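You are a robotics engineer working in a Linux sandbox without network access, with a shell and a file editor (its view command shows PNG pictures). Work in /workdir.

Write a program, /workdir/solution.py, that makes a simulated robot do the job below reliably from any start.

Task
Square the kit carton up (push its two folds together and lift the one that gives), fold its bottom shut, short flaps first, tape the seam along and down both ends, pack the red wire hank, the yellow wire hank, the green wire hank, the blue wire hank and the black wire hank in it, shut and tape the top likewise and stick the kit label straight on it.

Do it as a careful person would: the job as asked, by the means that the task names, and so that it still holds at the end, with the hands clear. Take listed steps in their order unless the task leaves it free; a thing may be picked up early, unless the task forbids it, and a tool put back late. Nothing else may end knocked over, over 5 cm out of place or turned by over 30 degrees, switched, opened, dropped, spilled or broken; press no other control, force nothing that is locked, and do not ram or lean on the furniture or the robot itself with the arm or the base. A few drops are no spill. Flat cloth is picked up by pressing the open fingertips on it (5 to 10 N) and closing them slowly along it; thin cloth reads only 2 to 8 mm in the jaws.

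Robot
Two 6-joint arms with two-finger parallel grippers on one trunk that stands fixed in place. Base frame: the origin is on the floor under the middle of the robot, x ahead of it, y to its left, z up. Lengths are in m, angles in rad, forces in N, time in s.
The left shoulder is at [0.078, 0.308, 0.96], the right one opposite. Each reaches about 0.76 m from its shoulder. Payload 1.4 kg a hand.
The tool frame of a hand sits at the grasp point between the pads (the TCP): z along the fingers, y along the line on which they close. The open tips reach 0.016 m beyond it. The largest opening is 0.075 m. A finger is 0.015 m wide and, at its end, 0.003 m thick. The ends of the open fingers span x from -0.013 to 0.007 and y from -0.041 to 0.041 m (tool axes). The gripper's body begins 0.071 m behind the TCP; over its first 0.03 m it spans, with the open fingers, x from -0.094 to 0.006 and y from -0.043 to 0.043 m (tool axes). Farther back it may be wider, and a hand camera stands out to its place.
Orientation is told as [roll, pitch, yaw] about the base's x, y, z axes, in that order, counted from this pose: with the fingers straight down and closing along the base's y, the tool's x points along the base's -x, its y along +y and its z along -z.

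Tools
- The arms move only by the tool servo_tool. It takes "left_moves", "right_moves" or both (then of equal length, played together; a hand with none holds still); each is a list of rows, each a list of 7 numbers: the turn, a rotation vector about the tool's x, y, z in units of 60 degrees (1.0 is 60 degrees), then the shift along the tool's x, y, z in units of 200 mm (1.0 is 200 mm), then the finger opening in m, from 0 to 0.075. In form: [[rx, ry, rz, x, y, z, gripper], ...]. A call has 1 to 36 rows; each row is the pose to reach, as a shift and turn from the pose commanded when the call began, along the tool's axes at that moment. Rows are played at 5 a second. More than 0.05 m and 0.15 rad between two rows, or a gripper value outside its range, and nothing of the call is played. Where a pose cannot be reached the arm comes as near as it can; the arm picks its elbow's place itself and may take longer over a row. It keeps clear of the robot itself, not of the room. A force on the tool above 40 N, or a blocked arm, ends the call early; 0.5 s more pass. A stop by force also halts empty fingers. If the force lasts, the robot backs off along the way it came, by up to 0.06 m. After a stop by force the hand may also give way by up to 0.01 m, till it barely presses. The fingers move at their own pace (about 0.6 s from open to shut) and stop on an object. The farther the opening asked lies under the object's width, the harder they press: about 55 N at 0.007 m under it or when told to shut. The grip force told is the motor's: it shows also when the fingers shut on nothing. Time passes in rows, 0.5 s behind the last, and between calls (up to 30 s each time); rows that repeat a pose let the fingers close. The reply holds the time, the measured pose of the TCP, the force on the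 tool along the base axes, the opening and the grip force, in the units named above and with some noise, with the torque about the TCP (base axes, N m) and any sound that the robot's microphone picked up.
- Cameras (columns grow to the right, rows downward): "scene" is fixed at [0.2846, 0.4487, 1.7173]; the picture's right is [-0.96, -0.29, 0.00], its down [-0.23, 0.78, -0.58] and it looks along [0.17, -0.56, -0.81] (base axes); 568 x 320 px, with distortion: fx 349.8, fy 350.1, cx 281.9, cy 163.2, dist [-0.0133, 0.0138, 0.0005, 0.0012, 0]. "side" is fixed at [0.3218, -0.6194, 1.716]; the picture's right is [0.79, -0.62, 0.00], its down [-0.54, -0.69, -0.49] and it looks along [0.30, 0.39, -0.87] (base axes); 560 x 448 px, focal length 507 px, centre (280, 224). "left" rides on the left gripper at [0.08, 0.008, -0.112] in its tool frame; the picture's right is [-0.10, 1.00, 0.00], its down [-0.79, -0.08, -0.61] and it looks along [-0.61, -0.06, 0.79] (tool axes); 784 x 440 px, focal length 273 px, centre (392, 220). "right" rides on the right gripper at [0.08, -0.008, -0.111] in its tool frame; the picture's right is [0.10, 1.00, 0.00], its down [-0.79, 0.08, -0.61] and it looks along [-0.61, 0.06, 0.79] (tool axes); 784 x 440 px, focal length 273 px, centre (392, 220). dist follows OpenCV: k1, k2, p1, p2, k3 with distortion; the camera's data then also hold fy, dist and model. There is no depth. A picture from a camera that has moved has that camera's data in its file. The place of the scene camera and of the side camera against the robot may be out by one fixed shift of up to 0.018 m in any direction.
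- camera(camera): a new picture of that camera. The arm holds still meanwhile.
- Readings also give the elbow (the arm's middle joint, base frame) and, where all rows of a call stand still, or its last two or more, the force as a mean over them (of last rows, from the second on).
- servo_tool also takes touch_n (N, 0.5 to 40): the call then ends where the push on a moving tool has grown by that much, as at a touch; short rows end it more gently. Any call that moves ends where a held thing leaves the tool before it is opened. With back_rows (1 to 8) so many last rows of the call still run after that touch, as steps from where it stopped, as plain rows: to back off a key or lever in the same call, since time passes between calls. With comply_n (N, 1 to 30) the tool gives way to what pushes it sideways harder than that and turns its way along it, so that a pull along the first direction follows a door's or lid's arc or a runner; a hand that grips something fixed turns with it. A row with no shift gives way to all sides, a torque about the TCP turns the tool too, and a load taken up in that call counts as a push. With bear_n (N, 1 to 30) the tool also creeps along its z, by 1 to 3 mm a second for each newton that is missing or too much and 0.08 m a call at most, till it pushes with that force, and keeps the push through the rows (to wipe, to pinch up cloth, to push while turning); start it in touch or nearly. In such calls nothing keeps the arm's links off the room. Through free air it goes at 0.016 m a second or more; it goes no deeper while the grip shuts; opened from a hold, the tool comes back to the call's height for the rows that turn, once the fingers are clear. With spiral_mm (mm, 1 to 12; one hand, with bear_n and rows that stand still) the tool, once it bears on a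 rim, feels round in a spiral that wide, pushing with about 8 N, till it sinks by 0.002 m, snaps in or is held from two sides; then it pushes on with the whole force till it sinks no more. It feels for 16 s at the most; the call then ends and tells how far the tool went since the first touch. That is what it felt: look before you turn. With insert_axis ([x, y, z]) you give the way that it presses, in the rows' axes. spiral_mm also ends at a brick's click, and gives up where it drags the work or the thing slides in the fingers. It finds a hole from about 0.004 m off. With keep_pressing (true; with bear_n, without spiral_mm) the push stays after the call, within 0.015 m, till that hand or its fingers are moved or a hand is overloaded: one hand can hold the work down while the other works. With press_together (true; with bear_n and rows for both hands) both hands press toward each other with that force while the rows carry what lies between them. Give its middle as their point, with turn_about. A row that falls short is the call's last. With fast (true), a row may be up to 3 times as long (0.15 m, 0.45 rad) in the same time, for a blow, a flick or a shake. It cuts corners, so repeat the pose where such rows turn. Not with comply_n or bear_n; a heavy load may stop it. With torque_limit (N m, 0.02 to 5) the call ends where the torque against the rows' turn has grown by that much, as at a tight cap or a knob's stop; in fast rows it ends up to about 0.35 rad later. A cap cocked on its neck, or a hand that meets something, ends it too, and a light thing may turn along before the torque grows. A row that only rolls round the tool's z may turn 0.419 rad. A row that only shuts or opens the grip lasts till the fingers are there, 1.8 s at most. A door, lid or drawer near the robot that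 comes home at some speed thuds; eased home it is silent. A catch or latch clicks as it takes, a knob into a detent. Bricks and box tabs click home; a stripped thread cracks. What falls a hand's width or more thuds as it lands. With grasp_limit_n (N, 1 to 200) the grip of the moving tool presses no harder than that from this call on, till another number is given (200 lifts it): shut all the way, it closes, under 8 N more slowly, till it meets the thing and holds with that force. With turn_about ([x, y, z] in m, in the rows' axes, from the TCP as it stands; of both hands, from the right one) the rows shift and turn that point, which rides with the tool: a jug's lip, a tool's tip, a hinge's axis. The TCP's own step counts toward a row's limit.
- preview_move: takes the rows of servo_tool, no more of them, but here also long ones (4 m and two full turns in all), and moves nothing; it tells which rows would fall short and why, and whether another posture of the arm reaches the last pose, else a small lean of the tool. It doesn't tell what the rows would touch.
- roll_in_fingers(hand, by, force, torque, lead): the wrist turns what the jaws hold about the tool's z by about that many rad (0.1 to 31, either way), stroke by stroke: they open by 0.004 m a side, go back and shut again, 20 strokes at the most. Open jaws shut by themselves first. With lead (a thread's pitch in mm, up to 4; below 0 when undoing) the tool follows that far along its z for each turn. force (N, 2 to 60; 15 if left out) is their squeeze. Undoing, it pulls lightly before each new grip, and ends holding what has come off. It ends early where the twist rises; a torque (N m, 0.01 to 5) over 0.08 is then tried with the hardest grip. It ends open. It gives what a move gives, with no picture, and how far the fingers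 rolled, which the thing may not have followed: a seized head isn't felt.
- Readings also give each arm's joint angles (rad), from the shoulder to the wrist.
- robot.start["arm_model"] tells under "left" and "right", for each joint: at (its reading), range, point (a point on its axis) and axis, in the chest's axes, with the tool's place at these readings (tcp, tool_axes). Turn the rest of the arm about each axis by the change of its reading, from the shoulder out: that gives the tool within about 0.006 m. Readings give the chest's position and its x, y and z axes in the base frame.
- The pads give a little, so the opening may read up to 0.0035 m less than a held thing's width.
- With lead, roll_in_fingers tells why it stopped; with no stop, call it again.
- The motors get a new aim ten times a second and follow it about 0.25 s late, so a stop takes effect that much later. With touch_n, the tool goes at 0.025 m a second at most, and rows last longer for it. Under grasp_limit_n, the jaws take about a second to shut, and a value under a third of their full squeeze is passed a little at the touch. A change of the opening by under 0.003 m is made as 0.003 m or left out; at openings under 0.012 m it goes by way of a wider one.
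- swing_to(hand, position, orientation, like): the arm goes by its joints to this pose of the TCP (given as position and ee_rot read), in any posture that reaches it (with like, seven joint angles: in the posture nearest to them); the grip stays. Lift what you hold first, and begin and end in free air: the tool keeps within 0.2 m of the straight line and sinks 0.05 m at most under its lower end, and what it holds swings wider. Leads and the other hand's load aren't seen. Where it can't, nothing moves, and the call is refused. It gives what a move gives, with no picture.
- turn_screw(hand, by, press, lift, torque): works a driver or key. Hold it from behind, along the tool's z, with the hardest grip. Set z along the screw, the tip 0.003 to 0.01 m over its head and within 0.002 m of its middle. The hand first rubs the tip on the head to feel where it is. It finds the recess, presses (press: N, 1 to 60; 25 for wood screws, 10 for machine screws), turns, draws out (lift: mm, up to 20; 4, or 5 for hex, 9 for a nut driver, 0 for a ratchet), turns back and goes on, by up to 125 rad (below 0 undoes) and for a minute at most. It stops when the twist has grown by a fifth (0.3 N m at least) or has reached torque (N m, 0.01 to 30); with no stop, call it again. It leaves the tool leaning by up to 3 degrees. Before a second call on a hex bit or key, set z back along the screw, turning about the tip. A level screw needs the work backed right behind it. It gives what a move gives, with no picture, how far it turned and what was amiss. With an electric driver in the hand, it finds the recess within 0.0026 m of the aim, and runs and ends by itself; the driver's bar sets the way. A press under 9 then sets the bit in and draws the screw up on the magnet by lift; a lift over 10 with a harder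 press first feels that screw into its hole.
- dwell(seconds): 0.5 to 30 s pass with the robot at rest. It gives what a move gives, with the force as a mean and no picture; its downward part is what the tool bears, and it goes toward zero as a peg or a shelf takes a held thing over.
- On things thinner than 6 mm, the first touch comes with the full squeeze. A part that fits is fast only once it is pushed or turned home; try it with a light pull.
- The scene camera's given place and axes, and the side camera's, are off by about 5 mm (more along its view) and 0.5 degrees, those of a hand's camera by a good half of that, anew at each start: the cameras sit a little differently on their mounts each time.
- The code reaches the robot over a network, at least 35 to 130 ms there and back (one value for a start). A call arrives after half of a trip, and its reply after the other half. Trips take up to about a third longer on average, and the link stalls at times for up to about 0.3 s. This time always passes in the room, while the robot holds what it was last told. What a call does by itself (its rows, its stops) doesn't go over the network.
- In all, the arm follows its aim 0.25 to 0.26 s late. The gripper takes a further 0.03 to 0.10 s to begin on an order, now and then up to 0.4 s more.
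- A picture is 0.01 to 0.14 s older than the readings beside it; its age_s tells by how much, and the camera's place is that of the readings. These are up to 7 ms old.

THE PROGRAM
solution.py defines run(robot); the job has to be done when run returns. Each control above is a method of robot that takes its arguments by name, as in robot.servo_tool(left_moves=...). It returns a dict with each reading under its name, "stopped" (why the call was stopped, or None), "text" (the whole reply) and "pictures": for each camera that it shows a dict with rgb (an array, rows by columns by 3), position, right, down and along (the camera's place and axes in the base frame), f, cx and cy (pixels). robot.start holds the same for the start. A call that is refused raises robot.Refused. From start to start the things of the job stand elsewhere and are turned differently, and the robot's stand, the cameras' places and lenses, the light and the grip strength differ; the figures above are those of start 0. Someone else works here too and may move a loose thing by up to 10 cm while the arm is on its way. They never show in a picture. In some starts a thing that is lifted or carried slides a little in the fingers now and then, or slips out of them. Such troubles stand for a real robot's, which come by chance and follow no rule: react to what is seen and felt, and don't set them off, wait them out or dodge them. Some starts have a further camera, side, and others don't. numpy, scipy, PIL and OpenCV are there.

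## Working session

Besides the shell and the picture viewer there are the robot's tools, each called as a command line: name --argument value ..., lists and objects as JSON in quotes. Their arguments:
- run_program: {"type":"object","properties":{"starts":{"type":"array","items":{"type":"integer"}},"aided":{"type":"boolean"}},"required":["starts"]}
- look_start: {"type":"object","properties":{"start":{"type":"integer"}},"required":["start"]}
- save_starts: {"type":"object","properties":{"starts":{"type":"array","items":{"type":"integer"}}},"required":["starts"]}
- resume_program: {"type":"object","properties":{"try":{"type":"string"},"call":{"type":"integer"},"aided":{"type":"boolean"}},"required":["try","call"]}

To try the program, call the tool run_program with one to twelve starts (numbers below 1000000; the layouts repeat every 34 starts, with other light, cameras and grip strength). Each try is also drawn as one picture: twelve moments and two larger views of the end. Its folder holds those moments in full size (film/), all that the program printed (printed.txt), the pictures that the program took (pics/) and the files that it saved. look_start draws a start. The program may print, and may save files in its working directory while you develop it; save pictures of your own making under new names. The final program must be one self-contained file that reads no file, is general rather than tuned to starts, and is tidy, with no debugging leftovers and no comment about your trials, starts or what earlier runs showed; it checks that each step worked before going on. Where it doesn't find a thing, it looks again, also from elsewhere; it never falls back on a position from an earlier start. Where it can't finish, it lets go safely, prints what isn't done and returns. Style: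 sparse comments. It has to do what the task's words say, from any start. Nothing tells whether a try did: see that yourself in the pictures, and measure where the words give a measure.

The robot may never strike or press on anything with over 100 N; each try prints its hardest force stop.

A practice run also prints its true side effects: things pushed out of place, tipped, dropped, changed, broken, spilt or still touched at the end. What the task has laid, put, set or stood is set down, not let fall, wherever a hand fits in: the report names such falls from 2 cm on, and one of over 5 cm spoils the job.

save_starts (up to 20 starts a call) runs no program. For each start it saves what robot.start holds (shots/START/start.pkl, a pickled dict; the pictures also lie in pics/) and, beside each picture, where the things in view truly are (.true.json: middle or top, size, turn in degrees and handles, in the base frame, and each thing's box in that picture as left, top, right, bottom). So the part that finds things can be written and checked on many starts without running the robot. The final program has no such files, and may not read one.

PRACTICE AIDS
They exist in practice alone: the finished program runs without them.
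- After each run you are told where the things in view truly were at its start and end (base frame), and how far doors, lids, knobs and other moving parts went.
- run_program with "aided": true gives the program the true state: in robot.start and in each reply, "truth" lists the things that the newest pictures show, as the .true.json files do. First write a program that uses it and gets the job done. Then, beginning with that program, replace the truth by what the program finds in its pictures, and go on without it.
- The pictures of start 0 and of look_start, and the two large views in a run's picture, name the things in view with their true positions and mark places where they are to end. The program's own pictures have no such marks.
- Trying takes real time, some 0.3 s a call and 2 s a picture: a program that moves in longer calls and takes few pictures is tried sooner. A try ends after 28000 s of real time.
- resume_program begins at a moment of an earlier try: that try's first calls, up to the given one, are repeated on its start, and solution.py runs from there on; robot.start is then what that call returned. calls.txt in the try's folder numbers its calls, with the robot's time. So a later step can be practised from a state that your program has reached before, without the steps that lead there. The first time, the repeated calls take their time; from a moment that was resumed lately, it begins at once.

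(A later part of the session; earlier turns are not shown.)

```bash
cd /workdir && sed -n 330,600p src/see.py
```

```text
        walls = X * np.cos(angles[0]) + Z * np.sin(angles[0])
        inward = cross(Y, walls)
        lift = BOARD / 2 * np.cos(angles[0]) ** 2 * Z
        panels = [(-WIDE / 2 * walls - lift, X, Z), (-LONG / 2 * X + lift, walls, inward),
                  (WIDE / 2 * walls + lift, X, -Z), (LONG / 2 * X - lift, walls, -inward)]
        parts = []
        for k, (middle, along, inward) in enumerate(panels):
            width, hinge = (WIDE, HIGH / 2 - BOARD) if k % 2 else (LONG, HIGH / 2)
            parts.append(brick(middle, (width / 2, hinge, BOARD / 2), np.array([along, Y, inward])))
            for end in (-1, 1):
                angle = angles[(2, 1, 4, 3)[k]] if (end < 0) == (self.rest == 'inverted') else np.pi / 2 * self.sealed
                out = end * Y * np.cos(angle) + inward * np.sin(angle)
                parts.append(brick(middle + end * hinge * Y + FLAP / 2 * out, (width / 2 - 0.002, FLAP / 2, BOARD / 2),
                                   np.array([along, out, cross(along, out)])))
        parts = np.array(parts) @ self.RESTS[self.rest].T
        return parts - parts[..., 2].min() * Z

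    def right_flap(self, ahead):
        """How far the long flap on the right is bent in, if that is more than a little."""
        angle = self.state[5 if (self.rest == 'inverted') == (self.axes[:, 0] @ ahead > 0) else 7]
        return angle * (angle > rad(12))

    def blocks(self):
        corners = self.shape(self.state[3:]).reshape(-1, 3)
        return [block(self.origin, TABLE + corners[:, 2].max(), self.along(), np.abs(corners[:, :2]).max(0))]


class Gun(Model):
    """The tape gun on its side: the red core of its roll, at the origin, and its red handle."""
    colour, least, most = 'red', 15, 0.35

    def shape(self, _):
        core = np.array([0.037 * az(a) + 0.054 * Z for a in np.arange(20) * np.pi / 10])
        return core, brick(vec(-0.125, -0.025, 0.03), (0.063, 0.01, 0.015))

    def blocks(self):
        return [block(self.origin + self.axes @ middle, TABLE + 0.058, self.along(), half, radius) for middle, half, radius in
                ((0 * X, (0, 0), 0.056), (vec(-0.035, -0.025, 0), (0.155, 0.012), 0), (vec(0.09, -0.045, 0), (0.02, 0.02), 0.012))]


class Label(Model):
    colour, height, least, most = 'white', LABEL_Z, 10, 0.45

    def shape(self, _):
        return [brick((self.height - TABLE) * Z, (0.045, 0.028, 0.0002))]

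    def masks(self, view):
        own = morph(view.masks['white'], cv2.MORPH_CLOSE, 2)
        return own, ~own & (view.bright > 0.15)

    def blocks(self):
        return [block(self.origin + 0.038 * self.axes[:, 0], LABEL_Z, self.along(), (0.06, 0.06)),
                block(self.origin, LABEL_Z, self.along(), (0.045, 0.028))]


def votes(views, mask, z):
    """For each cell of the level z: how many views show that colour there."""
    return sum(view.shows(mask, GRID + z * Z).astype('f4') for view in views)


def peak(values):
    return GRID[np.unravel_index(np.argmax(values), values.shape)]


def near(p, radius):
    return np.linalg.norm((GRID - p)[..., :2], axis=-1) < radius


def agreed(points, radius):
    """Indices of the largest group of points that lie together."""
    gaps = np.array([[norm(a - b) for a in points] for b in points])
    return np.flatnonzero(gaps[np.argmax(np.exp(-(gaps / radius) ** 2).sum(1))] < 1.5 * radius)


class Eyes:
    def __init__(self, rig):
        self.rig = rig
        self.fixed = [name for name in rig.robot.start['pictures'] if name not in SIDES]
        self.fix = {name: np.zeros(15 if name in SIDES else 6) for name in [*SIDES, *self.fixed]}
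        self.tint, self.hanks, self.views = {}, {}, {}
        self.carton = self.gun = self.label = None
        self.front, self.side, self.back = 0, 1, 1

    def shoot(self, name):
        lag = BACKLASH * np.sign(getattr(self.rig, name).slack) if name in SIDES else 0
        return name, self.rig.call('camera', camera=name)['pictures'][name], lag

    def view(self, name, picture, lag):
        return View(name, picture, self.tint.get(name), lag).place(self.fix[name])

    def look(self, *names):
        self.views = {name: self.view(*self.shoot(name)) for name in names or self.fix}
        return list(self.views.values())

    def sight_hanks(self, views, radius):
        sightings = []
        for colour in COLOURS:
            found = [(view, colour, uv, p) for view in views for uv, p in view.hanks(colour)]
            if found:
                found = [found[i] for i in agreed([f[3] for f in found], radius)]
                weights = [(view.f[0] / norm(p - view.at)) ** 2 for view, _, _, p in found]
                self.hanks[colour] = np.average([f[3] for f in found], 0, weights)
                sightings += [f[:3] for f in found]
        return sightings

    def adjust(self, views, sightings, models, reach):
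        """Fit the cameras' mounts, the joints' offsets and the things' places to all views at once."""
        blocks = [(HAND_SPREAD if name in SIDES else FIXED_SPREAD, 0 * fix, fix) for name, fix in self.fix.items()]
        blocks += [(vec(0.1, 0.1, 0.002), at_height(p, HANK_Z), p) for p in self.hanks.values()]
        blocks += [(np.r_[0.1, 0.1, 1, m.spread], m.state.copy(), m.state) for m in models]
        fringe = np.full(len(self.fix), 0.5)
        blocks += [(0 * fringe + 0.4, fringe.copy(), fringe)]
        spread, prior, now = (np.concatenate(column) for column in zip(*blocks))
        edges = [[(view, *m.outline(view, reach)) for view in views] for m in models]
        placed = {}

        def misses(x):
            for (_, _, values), new in zip(blocks, np.split(prior + x * spread, np.cumsum([len(b[0]) for b in blocks]))):
                values[:] = new
            for view in views:
                if not np.array_equal(placed.get(view), self.fix[view.name]):
                    placed[view] = self.fix[view.name].copy()
                    view.place(placed[view])
            pixels = [view.project(self.hanks[colour]) - uv for view, colour, uv in sightings]
            for m, seen in zip(models, edges):
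                corners, inset = np.vstack(m.parts(m.state)), dict(zip(self.fix, fringe))
                pixels += [0.4 * (edge_misses(corners, *e) - inset[e[0].name]) for e in seen]
            return np.concatenate(pixels) / 0.6
        return float(np.percentile(fit(misses, (now - prior) / spread, 0.5 * reach + 0.5)[1], 85))

    def find_flat(self, views):
        start = peak(blur(votes(views, 'card', TABLE + 0.008) - votes(views, 'tape', TABLE + 0.008), 14))
        return Carton('lying', start, 0, walls=2, give=(0.5, 0.1, 0.1)).search(views, rad([0, 45, 90, 135]))

    def face_flat(self, views, flat):
        """Of the upper layer's two panels the short one lies at the low fold; a slot parts their flaps."""
        def slot(offset):
            spots = np.array([[(offset + a, side * b, 0.009) for side in (-1, 1) for b in np.linspace(0.052, 0.104, 9)]
                              for a in np.linspace(-0.012, 0.012, 25)]) @ flat.axes.T + flat.origin
            depths = []
            for view in views:
                uv = view.project(spots)
                values = view.sample(view.bright, uv)
                clear = view.sample(view.masks['card'], uv)[[0, -1]].all(0) & view.inside(uv).all(0)
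                if clear.sum() > 4:
                    profile = values[:, clear].mean(1)
                    depths.append(1 - profile.min() / np.median(profile))
            return np.mean(depths) if depths else 0
        if slot(0.03) > slot(-0.03):
            flat.state[2] += np.pi
        flat.state[2] = wrap(flat.state[2])

    def find_gun(self, views):
        start = peak(blur(votes(views, 'tape', TABLE + 0.045), 9))
        return Gun(*start[:2], 0).search(views, rad(np.arange(0, 360, 45)), 0.02).refine(views)

    def find_label(self, views):
        slate, white = votes(views, 'slate', LABEL_Z), votes(views, 'white', LABEL_Z)
        feeder = peak(blur(slate, 8))
        start = peak((blur(white, 4) - blur(white, 12)) * near(feeder, 0.11))
        label = Label(*start[:2], heading(feeder - start)).search(views, rad([0, -40, 40]), 0.012).refine(views)
        if label.axes[:, 0] @ (feeder - label.origin) < 0:
            label.state[2] += np.pi
        return label

    def fixtures(self):
        return self.gun.blocks() + self.label.blocks() + TRUNK + [block(vec(self.back + 0.1, -0.25), TABLE + 0.1, X, (0.1, 0.3))]

    def blocks(self, but=None):
        hanks = [block(p, TABLE + 0.026, radius=0.026) for colour, p in self.hanks.items() if colour != but]
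        return hanks + self.carton.blocks() + self.fixtures()

    def map_table(self, views):
        """Its front and left edges, and how far it is free behind the carton."""
        free = sum(view.plain().astype(int) for view in views) >= 4
        xs, ys = GRID[:, 0, 0], GRID[0, :, 1]
        self.front = np.percentile(xs[free[:, (ys > -0.4) & (ys < 0.2)].argmax(0)], 25) - 0.018
        self.side = np.percentile(ys[::-1][free[(xs > self.front + 0.03) & (xs < 0.6), ::-1].argmax(1)], 75) + 0.018
        room = clearance(GRID + TABLE * Z, self.blocks())
        taken = morph(~free & (room > 0.05), cv2.MORPH_OPEN, 2) & (GRID[..., 0] > self.front + 0.25)
        taken[-1] = True
        self.back = np.percentile(xs[taken[:, (ys > -0.3) & (ys < -0.05)].argmax(0)], 10) + 0.015

    def borne_out(self, model, views):
        misfit = model.misfit(views)
        print(type(model).__name__, getattr(model, 'rest', ''), model.state[:2].round(3), np.degrees(model.state[2:]).round(), model.support, np.round(misfit, 2))
        return model.support > model.least and max(misfit) < model.most

    def see_carton(self, guess, turns=(0,)):
        """Fit the carton as it is expected; True if the pictures bear that out."""
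        views, self.carton = self.look(), guess
        found = copy(guess).search(views, turns).refine(views)
        if not self.borne_out(found, views):
            return False
        self.carton = found
        return True

    def find_carton(self, shapes):
        """Seek it all over the table, in each of these shapes."""
        views, found = self.look(), []
        for shape in map(copy, shapes):
            z = (TABLE + shape.blocks()[0][1]) / 2
            start = peak(blur(votes(views, 'card', z) - votes(views, 'tape', z), 14) * (GRID[..., 0] < self.back))
            shape.state = np.r_[start[:2], shape.state[2:]]
            found.append(shape.search(views, rad([0, 45, 90, 135, 180, 225, 270, 315])).refine(views))
        best = min(found, key=lambda shape: sum(shape.misfit(views)))
        if not self.borne_out(best, views):
            return False
        self.carton = best
        return True

    def see_fixture(self, name, find):
        """Fit the gun or the label anew: near where it was, else anywhere."""
        views = self.look()
        found = copy(getattr(self, name)).search(views, step=0.015).refine(views)
        if not self.borne_out(found, views):
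            found = find(views)
            if not self.borne_out(found, views):
                return False
        setattr(self, name, found)
        return True

    def butt(self):
        """Where the gripped handle's end shows in the right hand's picture, and how large (px)."""
        rows, columns = np.nonzero(morph(self.look('right')[0].masks['red'], cv2.MORPH_OPEN, 8))
        return vec(np.median(rows), np.median(columns), np.sqrt(len(rows))) if len(rows) else 0 * X

    def see_hank(self, colour, cameras):
        for name in cameras:
            found = [p for uv, p in self.look(name)[0].hanks(colour) if p[0] > self.front and p[1] < self.side]
            if found:
                self.hanks[colour] = min(found, key=lambda p: norm(p - self.hanks.get(colour, p)))
                return True
        return False

    def survey(self, shots):
        """Calibrate cameras and arms on the things that lie about, and map the table."""
        self.tint = {}
        tints = [(shot[0], self.view(*shot).tint) for shot in shots]
        self.tint = {name: np.median([t for n, t in tints if n == name], 0) for name in self.fix}
        views = [self.view(*shot) for shot in shots]
        self.adjust(views, self.sight_hanks(views, 0.05), [], 16)
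        sightings = self.sight_hanks(views, 0.02)
        self.carton = self.find_flat(views)
        self.adjust(views, sightings, [self.carton], 12)
        self.face_flat(views, self.carton)
        self.adjust(views, sightings, [self.carton], 5)
        self.gun, self.label = self.find_gun(views), self.find_label(views)
        error = self.adjust(views, sightings, [self.carton, self.gun, self.label], 3)
        for hand in self.rig.hands:
            hand.calibrate(self.fix[hand.side][6:].copy())
        self.map_table(views)
        print([self.borne_out(m, views) for m in (self.carton, self.gun, self.label)])
        return error
```

```bash
cd /workdir && sed -n 1,450p src/job.py
```

```text
from itertools import product
from see import *

TIP = vec(-0.003, 0, 0.016)
SAFE = 0.96
ROLLER, GRIP = vec(0.105, -0.062, 0.028), vec(-0.095, -0.026, 0.026)
SLOTS = (-0.027, 0.038, 0.035), (-0.027, -0.038, 0.035), (0.03, 0.038, 0.035), (0.03, -0.038, 0.035), (0, 0.02, 0.052)
GUN_HAND = tool_axes(leaning(X, 40), y=Y)
SURVEY = {'left': [(-0.5, 0.5, 1.1, 1.3, 0.1, -0.7), (0, 0.4, 1.6, 1.3, 0.7, 0.3), (-0.8, -0.2, 2.1, 0.5, -0.3, 0.8),
                   (-0.3, 0.6, 1.2, 1.2, 0.4, 1.5), (-0.8, 0.1, 1.8, 1.2, -0.4, 1.7)],
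          'right': [(0.3, 0.6, 1.2, 1.3, -0.1, 0.2), (0.4, 0.1, 1.9, 1.1, 0.2, 1), (-0.4, -0.1, 2, 1.4, -0.8, 1.9),
                    (0.2, 0.5, 1.6, 1.2, -0.9, -0.1), (0.5, 0, 1.9, 0.4, 0.4, -1.1)]}


def tip(p, R, g=None, push=None, finger=0):
    """Waypoint with the fingertips' middle at p, or the tip of the finger on that side of the tool's y."""
    return p - R @ (TIP + finger * (g or 0) / 2 * Y), R, g, push


def tip_of(hand, finger=0):
    return hand.pos + hand.rot @ (TIP + finger * hand.opening / 2 * Y)


def hand_points(g):
    """Points on the fingers, the gripper's body and the camera, in tool axes."""
    fingers = [(x, side * (g / 2 + 0.003 + 0.028 * k), 0.016 - 0.08 * k) for k in np.linspace(0, 1, 7) for side in (-1, 1)
               for x in np.linspace(0.006, -0.012 - 0.07 * k, 3)]
    body = [(x, y, z) for x in (-0.094, -0.044, 0.006) for y in (-0.043, 0, 0.043) for z in (-0.071, -0.1, -0.19)]
    camera = [(x, y, z) for x, z in ((0.035, -0.115), (0.065, -0.113), (0.097, -0.099), (0.112, -0.118)) for y in (-0.025, 0.025)]
    return np.array(fingers + body + camera)


def room(p, R, g, blocks):
    """How far the hand keeps from these blocks."""
    return clearance(p + hand_points(g) @ R.T, blocks).min()


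def facing(toward, lean):
    """The hand leaning that way, its fingers closing across it."""
    return tool_axes(leaning(toward, lean), x=-toward)


def flat_at(middle, angle):
    return Carton('lying', middle, angle, walls=2, give=(0.5, 0.1, 0.1))


def at_folds(flat, g):
    """The left fingertips behind the low fold and the right ones, open by g, behind the raised one."""
    c, u, v = flat.origin, *flat.axes.T[:2]
    stop = tool_axes(leaning(u, 23) + 0.2 * v, y=-u) @ turn(Z, -0.1)
    ram = tool_axes(leaning(-u, 25) + 0.2 * v, y=-u) @ turn(Z, 0.1)
    return (c - 0.186 * u, stop, 0), (c + (0.186 + g / 2) * u + 0.003 * Z, ram, g)


def sheet(half, angle=0.0):
    """Points all over a level rectangle."""
    steps = np.linspace(-1, 1, 11)
    return np.array([(a * half[0], b * half[1], 0) for a in steps for b in steps]) @ turn(Z, -angle)


def short_of(value, wanted):
    return np.maximum(wanted - value, 0)


def range_from(hand, p):
    return np.linalg.norm((p - hand.arm.base)[..., :2], axis=-1)


def seam_at(hand, p, upright):
    """The seam's direction along which that hand can work the gun at p."""
    return turn(Z, -rad(15 if upright else 24)) @ hand.arm.outward(p)


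class Job:
    def __init__(self, rig):
        self.rig, self.eyes = rig, Eyes(rig)
        self.left, self.right = self.hands = rig.hands
        self.gun_rest, self.gun_fell = None, False

    def home(self, hand):
        return vec(0.3, 0.3 * hand.sign, 1.0), DOWN, None

    def gaze(self, hand, p, distance=0.27):
        """Waypoint from which the hand's camera has p in plain view."""
        for lean in (35, 25, 15, 5, -5, -15):
            R = facing(hand.arm.outward(p), lean)
            if room(p - distance * R[:, 2], R, 0, TRUNK) > 0.025:
                break
        return p - distance * R[:, 2], R, 0

    def fly(self, goals, height=SAFE):
        """Rise to that height, then go to the goals."""
        self.rig.travel({h: [(at_height(h.p, max(h.p[2], height)), None, None), goal] for h, goal in goals.items()})

    def over(self, hand, p, R, g, height):
        self.fly({hand: (at_height(p, height), R, g)}, height)

    def overlook(self, p, distance):
        self.fly({h: self.gaze(h, at_height(p, TABLE + 0.08) + 0.07 * h.sign * Y, distance) for h in self.hands})

    def locate(self, *shapes, turns=(0,)):
        """Fit the carton in the first of these shapes. If that fails, seek it from farther off and return False."""
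        shapes = shapes or [self.eyes.carton]
        if self.eyes.see_carton(shapes[0], turns):
            return True
        for p, distance in ((shapes[0].origin, 0.3), (self.bench, 0.34)):
            self.overlook(p, distance)
            if self.eyes.find_carton(shapes):
                return False
        raise Failed('the carton is not to be seen as it should be')

    def confirm(self, goals, height=SAFE, tol=0.02):
        """Go to the goals and look: True if the carton is where it was thought to be."""
        before = self.eyes.carton
        self.fly(goals, height)
        at_once = self.locate()
        if before.gap(self.eyes.carton) > tol:
            return False
        if not at_once:
            self.fly(goals, height)
        return True

    def survey(self):
        rig, eyes = self.rig, self.eyes
        shots = [(name, picture, 0) for name, picture in rig.robot.start['pictures'].items()]
        for k in range(5):
            rig.travel({h: [(*h.arm.tcp(vec(*SURVEY[h.side][k])), 0)] for h in self.hands}, hold=2)
            shots += [eyes.shoot(side) for side in SIDES]
        rig.travel({h: [self.home(h)] for h in self.hands})
        shots += [eyes.shoot(name) for name in eyes.fixed]
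        print('survey', eyes.survey(shots))

    def best_place(self, wish, outline, limits=lambda p: 0):
        """The place p near wish where outline(p) keeps clear of gun, feeder and leaflet, and the limits are least passed."""
        places = GRID[::2, ::2][near(wish, 0.18)[::2, ::2]] + TABLE * Z
        free = clearance(np.array([outline(p) for p in places]), self.eyes.fixtures()).min(1)
        lacks = short_of(free, 0.015) + limits(places)
        return places[np.argmin(np.linalg.norm((places - wish)[:, :2], axis=1) + 8 * lacks)]

    def plan(self):
        """Choose where to open the carton, to stand it up (bench), to fill it (berth) and to tape it (spot)."""
        front, L, R = max(self.eyes.front, 0.23), self.left, self.right
        hands = np.vstack([p + (hand_points(g) - TIP) @ rot.T for p, rot, g in at_folds(flat_at(0 * X, -np.pi / 2), 0.011)]) - TABLE * Z
        flat = np.vstack([sheet((0.115, 0.17)), hands[hands[:, 2] < 0.1], sheet((0.115, 0.03)) + 0.22 * Y + 0.06 * Z])
        self.opening_place = self.best_place(vec(0.45, -0.23, 0), lambda p: p + flat,
                                             lambda p: short_of(p[:, 0], front + 0.09) + short_of(p[:, 1], -0.28))
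        box = np.array([r * az(a * np.pi / 16) for a in range(32) for r in (0.05, 0.125)])
        self.bench = self.best_place(vec(0.4, -0.13, 0), lambda p: p + box, lambda p: short_of(p[:, 0], front + 0.1))
        self.berth = self.best_place(vec(0.41, -0.1, 0), lambda p: p + box,
                                     lambda p: short_of(p[:, 0], front + 0.1) + short_of(0.55, range_from(L, p)) / 4)
        taped = np.vstack([sheet((0.11, 0.08)), sheet((0.04, 0.03)) + 0.135 * X])
        self.spot = self.best_place(vec(0.46, -0.14, 0), lambda p: p + taped @ turn(Z, -heading(seam_at(R, p, True))), lambda p: (
            short_of(p[:, 0], front + 0.1) + short_of(-0.07, p[:, 1]) + 0.8 * np.abs(range_from(R, p) - 0.442)))
        print('plan', self.opening_place, self.bench, self.berth, self.spot)

    def work_area(self):
        flat = self.eyes.carton
        turning = wrap(-np.pi / 2 - flat.state[2])
        swept = [block(flat.origin + k * (self.opening_place - flat.origin), SAFE, az(flat.state[2] + k * turning), (0.175, 0.12))
                 for k in np.linspace(0, 1, 6)]
        return swept + [block(self.opening_place + 0.02 * Y, SAFE, X, (0.125, 0.19))] + [
            block(p, SAFE, radius=0.125) for p in (self.bench, self.berth, self.spot)]

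    def hank_grip(self, hand, p, blocks):
        """The hand's pose across a hank at p that keeps clearest of the blocks; None if out of reach."""
        options = []
        for lean, angle in product((-24, -12, 0, 12, 24, 36, 44), rad(np.arange(-105, 106, 15))):
            toward = turn(Z, angle) @ hand.arm.outward(p)
            at, R = tip(at_height(p, TABLE + 0.005 + 0.00013 * abs(lean)) + 0.0001 * lean * toward, facing(toward, lean))[:2]
            if min(hand.arm.ik(at + up * Z, R)[1] for up in (0, 0.08)) > 0.04:
                free = min(room(at, R, OPEN, blocks), 2 * room(at, R, OPEN, TRUNK) - 0.02, 0.025)
                options.append((free - 0.003 * abs(angle) - 0.0002 * abs(lean) - 0.003 * (lean < 0), at, R))
        return max(options, key=lambda o: o[0])[1:] if options else None

    def find_hank(self, colour, hand):
        """Look for it from where the hand is; then from elsewhere, which gives False."""
        eyes = self.eyes
        if eyes.see_hank(colour, [hand.side]):
            return True
        for left, right in (((0.45, 0.25), (0.5, -0.1)), ((0.6, 0.1), (0.6, -0.25)), ((0.35, 0.05), (0.4, -0.35))):
            if eyes.see_hank(colour, eyes.fix):
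                return False
            self.fly({h: self.gaze(h, at_height(p, TABLE), 0.32) for h, p in zip(self.hands, (left, right))})
        if eyes.see_hank(colour, eyes.fix):
            return False
        raise Failed(f'the {colour} hank is not to be seen')

    def draw_in(self, hand, colour, height):
        """Drag a hank that lies too far off for a grip nearer under a fingertip."""
        p, out = at_height(self.eyes.hanks[colour], TABLE + 0.024), hand.arm.outward(self.eyes.hanks[colour])
        R = facing(out, 52)
        self.over(hand, *tip(p - 0.06 * out, R, 0)[:3], height)
        self.land({hand: (p - 0.008 * out, R, 0)})
        self.rig.move({hand: [tip(p - back * out, R, 0, -5 * Z) for back in (0.012, 0.1)]}, step=0.01)
        self.rig.go(hand, hand.p + 0.06 * Z)
        self.find_hank(colour, hand)

    def take_hank(self, colour, height):
        """Grip it, with the left hand if that reaches it; gives the hand."""
        rig, eyes, (L, R) = self.rig, self.eyes, self.hands
        for _ in range(8):
            seen = eyes.hanks[colour]
            hand, other = (L, R) if range_from(L, seen) < max(0.62, range_from(R, seen)) else (R, L)
            if other.p[2] < height or norm((other.p - seen) * LEVEL) < 0.3 and other.p[1] * other.sign < 0.17:
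                self.fly({other: self.home(other)}, height)
            grip = self.hank_grip(hand, seen, eyes.blocks(colour))
            if not grip:
                self.draw_in(hand, colour, height)
                continue
            p, rot = grip
            self.over(hand, p, rot, OPEN, height)
            rig.go(hand, p + 0.07 * Z)
            rig.settle(hand)
            if not self.find_hank(colour, hand) or norm(eyes.hanks[colour] - seen) > 0.02:
                continue
            print('hank moved', eyes.hanks[colour] - seen)
            p = p + (eyes.hanks[colour] - seen) * LEVEL
            rig.go(hand, p + 0.03 * Z, step=0.02)
            rig.settle(hand)
            rig.go(hand, p, step=0.012)
            rig.go(hand, g=0, hold=3)
            if 0.03 < hand.opening < 0.066:
                rig.go(hand, p + 0.04 * Z)
                if hand.opening > 0.03:
                    return hand
                rig.go(hand, g=OPEN)
            else:
                rig.go(hand, g=OPEN, hold=2)
            rig.go(hand, p + 0.07 * Z)
            self.find_hank(colour, hand)
        raise Failed(f'the {colour} hank cannot be gripped')

    def parking_place(self, hand, colour, area):
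        eyes, L = self.eyes, self.left
        places = GRID[::2, ::2].reshape(-1, 3) + HANK_Z * Z
        x, y = places.T[:2]
        lacks = (short_of(clearance(places, area), 0.04) + short_of(x, max(eyes.front + 0.04, 0.29)) + short_of(eyes.side - 0.04, y)
                 + short_of(0.6, range_from(hand, places)) + short_of(0.6, range_from(L, places)) + short_of(range_from(L, places), 0.25))
        crowding = short_of(clearance(places, eyes.blocks(colour)), 0.065)
        return places[np.argmin(30 * lacks + 10 * crowding + np.linalg.norm(places - eyes.hanks[colour], axis=1) + 2 * short_of(0.45, range_from(L, places)))]

    def park(self, hand, colour, area, height):
        """Set the held hank down outside the area, near the left hand. True if it lies there."""
        rig, eyes = self.rig, self.eyes
        place = self.parking_place(hand, colour, area)
        p, R = self.hank_grip(hand, place, eyes.blocks(colour))
        if hand is self.right:
            self.fly({self.left: self.home(self.left)}, height)
        self.over(hand, p, R, None, height)
        rig.go(hand, p + 0.03 * Z)
        rig.settle(hand)
        rig.go(hand, p + 0.002 * Z, step=0.012)
        rig.go(hand, g=OPEN, hold=2)
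        rig.go(hand, p + 0.07 * Z)
        eyes.hanks[colour] = place
        self.find_hank(colour, hand)
        print('parked', colour, place, eyes.hanks[colour])
        return norm(eyes.hanks[colour] - place) < 0.03

    def clear_hanks(self):
        """Lay the hanks that are in the carton's way, or far off, where the left hand has them near."""
        hanks, area = self.eyes.hanks, self.work_area()
        for colour in set(COLOURS) - set(hanks):
            self.find_hank(colour, self.left)
        for colour in sorted(COLOURS, key=lambda c: -hanks[c][1]):
            for _ in range(4):
                if clearance(hanks[colour], area) > 0.03 and range_from(self.left, hanks[colour]) < 0.62:
                    break
                if self.park(self.take_hank(colour, 0.87), colour, area, 0.87):
                    break

    def flat_in_place(self):
        flat = self.eyes.carton
        return abs(wrap(flat.state[2] + np.pi / 2)) < rad(8) and norm(self.opening_place - flat.origin) < 0.02

    def slide_flat(self):
        """Slide the flat carton, under one or two fingertips, toward where both hands can squeeze it."""
        rig, eyes, L, R = self.rig, self.eyes, self.left, self.right
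        start, angle = eyes.carton.origin, eyes.carton.state[2]
        turning = wrap(-np.pi / 2 - angle)
        hands = self.hands if range_from(L, start + 0.085 * Y) < 0.65 else [R]
        share = rad(50) / max(abs(turning), rad(50)) if len(hands) > 1 else 0
        turning *= share
        swept = {k: sheet((0.17, 0.115), angle + k * turning) for k in (0.4, 0.7, 1)}
        end = self.opening_place if share == 1 else self.best_place(
            self.opening_place, lambda p: np.vstack([start + k * (p - start) + points for k, points in swept.items()]))

        def touch(hand, k, up=0.0):
            p = start + k * (end - start) + (0.008 + up) * Z + 0.09 * (len(hands) - 1) * hand.sign * az(np.pi / 2 + (k - 0.5) * turning)
            return p, facing(turn(Z, -hand.sign * skew[hand]) @ hand.arm.outward(p), 40), 0
        skew = {h: 0 for h in hands}
        for h in hands:
            while skew[h] < 1.2 and min(room(*tip(*touch(h, k))[:3], TRUNK) for k in (0, 0.6, 1.2)) < 0.025:
                skew[h] += 0.2
        if not self.confirm({h: tip(*touch(h, 0, 0.1)) for h in hands}, 0.9):
            return
        self.land({h: touch(h, 0) for h in hands})
        beyond = {h: 0.1 + 0.011 / max(norm(touch(h, 1)[0] - touch(h, 0)[0]), 0.01) for h in hands}
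        rig.move({h: [tip(*touch(h, k), -8 * Z) for k in np.linspace(0, 1 + beyond[h], 7)] for h in hands}, step=0.012, hold=2)
        rig.move({h: [(h.p + 0.03 * Z, None, None)] for h in hands}, step=0.015)
        rig.travel({h: [self.gaze(h, end + 0.06 * h.sign * Y)] for h in hands})
        self.locate(flat_at(end, angle + turning), turns=rad([0, -25, 25]))

    def land(self, goals):
        """Lower the fingertips till they bear on what lies at about these points."""
        self.rig.move({h: [tip(p + 0.02 * Z, R, g)] for h, (p, R, g) in goals.items()})
        depth = {h: 0.002 for h in goals}
        while depth:
            self.rig.move({h: [tip(goals[h][0] - d * Z, *goals[h][1:])] for h, d in depth.items()}, step=0.004)
            depth = {h: d + 0.005 for h, d in depth.items() if h.pos[2] - h.p[2] < 0.006 and d < 0.014}

    def square_up(self):
        gaps = [0.011, 0.008, 0.014, 0.011, 0.005, 0.016]
        for _ in range(25):
            if not self.flat_in_place():
                self.slide_flat()
            elif self.confirm(dict(zip(self.hands, [tip(p + 0.1 * Z, R, g) for p, R, g in at_folds(self.eyes.carton, gaps[0])])), 0.85, 0.007):
                if self.squeeze_open(gaps.pop(0)):
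                    return
                self.locate()
                if not gaps:
                    break
        raise Failed('the carton does not open')

    def squeeze_open(self, g):
        """Push the folds together and lift the raised one. The rear finger on the table sets the height of the other."""
        rig, L, R, u = self.rig, self.left, self.right, self.eyes.carton.axes[:, 0]
        (a, stop, _), (b, ram, _) = at_folds(self.eyes.carton, g)
        self.land({L: (a, stop, 0), R: (b, ram, g)})
        low, l0, r0 = L.pos[2], L.pos, R.pos

        def span():
            return (tip_of(R, 1) - tip_of(L)) @ u
        for _ in range(8):
            before = span()
            l0 = l0 + u * ((L.pos - l0) @ u + np.clip(before - 0.335, 0.006, 0.02))
            rig.move({L: [(l0, stop, 0, 4 * u - 3 * Z)], R: [(r0, ram, g, -4 * Z)]}, step=0.008)
            if before - span() < 0.003 and span() < 0.348:
                break
        l0, r0, corner = at_height(L.pos, low), at_height(R.pos, r0[2]), tip_of(R, 1)

        def anchor(force):
            return l0, stop, 0, force * u - 6 * Z

        def lift(angle, force):
            return r0 + WIDE * (np.cos(rad(angle)) * u + np.sin(rad(angle)) * Z - u), ram, g, -force * u
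        rig.move({L: [anchor(8)], R: [(r0, ram, g, -8 * u - 4 * Z)]})
        flat = span()
        for force, angle in ((15, 0), (20, 2), (21, 6), (20, 10), (14, 18), (8, 27)):
            rig.move({L: [anchor(force)], R: [lift(angle, force)]})
            print('span', flat, span())
            if span() < flat - 0.016 and angle < 3:
                break
        if angle > 20 and span() < flat - 0.011:
            rig.move({L: [anchor(2)] * 7, R: [lift(40, 4)] + [lift(a, 1) for a in (55, 70, 85, 70, 55, 42)]})
            self.break_creases(u, corner - WIDE * u, l0 + stop @ TIP, stop)
            return True
        rig.move({L: [anchor(5), anchor(0)], R: [lift(min(angle, 5), 5), lift(0, 0)]}, step=0.015)
        rig.move({L: [(l0 - 0.008 * u + 0.01 * Z, stop, 0), (l0 - 0.015 * u + 0.1 * Z, stop, 0)],
                  R: [(r0 + 0.012 * u + 0.004 * Z, ram, g), (r0 + 0.025 * u + 0.1 * Z, ram, g)]}, step=0.015)
        return False

    def break_creases(self, u, hinge, fold, stop):
        """Lay the tube over the other way, so that it springs back to square."""
        rig, L, R = self.rig, self.left, self.right
        v = cross(Z, u)

        def cap(angle, back=0.044, up=0.0, lean=30, push=None):
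            corner = at_height(hinge, TABLE + 2 * BOARD) + WIDE * (np.cos(rad(angle)) * u + np.sin(rad(angle)) * Z)
            return tip(corner - back * u + up * Z, tool_axes(leaning(-u, lean) + 0.2 * v, y=-u), 0.05, push, 1)
        stop = turn(v, -rad(14)) @ stop
        rig.move({L: [tip(fold, stop, 0, -5 * Z)], R: [(R.p + 0.03 * u, None, None), cap(40, -0.01, 0.04), cap(40, 0.006, 0.035)]})
        rig.settle(R)
        rig.move({R: [cap(28, 0.02)]}, step=0.02)
        rig.move({R: [cap(32, 0.055), cap(42, 0.058), cap(55, 0.056), cap(70, 0.052), cap(85, 0.046, push=-2 * u),
                      cap(97, push=-2 * u - 5 * Z), cap(99, push=-13 * Z)]}, step=0.02)
        rig.move({L: [tip(fold - back * u + up * Z, stop) for back, up in ((0.02, 0.015), (0.1, 0.16), (0.2, 0.2))]})
        rig.move({R: [cap(a, lean=lean, push=-f * Z) for a, lean, f in ((110, 25, 9), (120, 15, 6), (130, 3, 3), (138, 3, 3))]}, step=0.02)
        rig.call('dwell', seconds=8)
        rig.move({R: [cap(a, lean=3, push=-3 * Z) for a in (130, 115, 100, 93)] + [cap(90, up=0.05, lean=3)]}, step=0.02)
        self.eyes.carton = Carton('lying', hinge - LONG / 2 * u, heading(u), give=(15, 3, 3))

    def stand_up(self):
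        """Take the lying tube by its upper near flap and set it down on its other end."""
        rig, R = self.rig, self.right
        rig.move({R: [(R.p + 0.05 * Z, None, None)]})
        self.locate()
        for _ in range(5):
            tube = self.eyes.carton
            if tube.rest == 'inverted':
                return
            u = tube.along(-Y)
            v = cross(Z, u)

            def pitch(angle):
                return turn(u, -rad(angle)) @ tool_axes(v, x=u)
            back = -0.05 * pitch(30)[:, 2]
            for aside in (0.02, 0, -0.02, -0.04, -0.06):
                grip = tube.origin + aside * u + WIDE / 2 * np.cos(tube.state[3]) * tube.axes[:, 0] - 0.1 * v + 0.158 * Z
                if min(room(grip + back + up * Z, pitch(angle), 0.05, TRUNK) for up, angle in ((0, 30), (0.08, 60))) > 0.012:
                    break
            if not self.confirm({R: (grip + back + 0.08 * Z, pitch(60), 0.05)}):
                continue
            rig.go(R, grip + back, pitch(30))
            rig.settle(R)
            rig.go(R, grip)
            rig.go(R, g=0, hold=4)
            top = self.bench + vec(0.07, -aside, 0.22)
            hang = turn(Z, -heading(v)) @ pitch(90)
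            rig.move({R: [(grip + 0.06 * Z, pitch(45), 0), (top + vec(-0.09, 0, 0.06), hang, 0)]}, hold=2)
            rig.move({R: [(top + vec(-0.035, 0, 0.025), hang, 0), (top, hang, 0)]}, step=0.01)
            rig.go(R, g=0.04, hold=3)
            rig.go(R, top + 0.08 * Z)
            self.locate(Carton('inverted', self.bench, -np.pi / 2), tube)
        raise Failed('the carton cannot be stood up')

    def hinge_height(self):
        return TABLE + HIGH + (FLAP - 0.003 if self.eyes.carton.rest == 'inverted' else 0)

    def finger_on_flap(self, hand, c, across, half, angle, force=0.0, out=0.0, up=0.0):
        inward = -hand.sign * across
        along = Z * np.cos(rad(angle)) + inward * np.sin(rad(angle))
        normal = inward * np.cos(rad(angle)) - Z * np.sin(rad(angle))
        ahead = cross(across, Z)
        R = tool_axes(leaning(inward, np.interp(angle, (93, 120, 153), (32, 18, 6))) + 0.28 * ahead, x=-ahead)
        return tip(c - (half + out) * inward + 0.052 * along - 0.005 * normal + up * Z, R, 0, force * normal)

    def carry_box(self, place, seam, tol):
        """Carry the open box by a long flap till it stands at that place, its seam that way."""
        rig, eyes, L, R = self.rig, self.eyes, self.left, self.right

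        def on_flap(middle, along, up=0.0, g=None):
            bent = turn(along, -eyes.carton.right_flap(seam + az(rad(70))))
            return at_height(middle, self.hinge_height() + up) + (WIDE / 2 + 0.002) * cross(along, Z) + 0.056 * bent @ Z, bent @ facing(along, 20), g

        def as_found(*args):
            return on_flap(eyes.carton.origin, eyes.carton.along(seam + az(rad(70))), *args)
        for _ in range(7):
            way = place - eyes.carton.origin
            if norm(way) < tol and abs(wrap(eyes.carton.state[2] - heading(seam), np.pi)) < 200 * tol ** 2 + 0.04:
                return
            if not self.confirm({L: (vec(0.36, 0.15, 1.02), None, None), R: as_found(0.06, 0.05)}, self.hinge_height() + 0.11):
                continue
            rig.move({R: [as_found(0.04), as_found()]})
            rig.go(R, g=0, hold=4)
            rig.move({R: [as_found(0.008), on_flap(place + 0.005 * unit(way), seam, 0.008)]})
            rig.settle(R)
            rig.go(R, R.p - 0.008 * Z)
            rig.go(R, g=0.04, hold=3)
            rig.go(R, R.p + 0.06 * Z)
```

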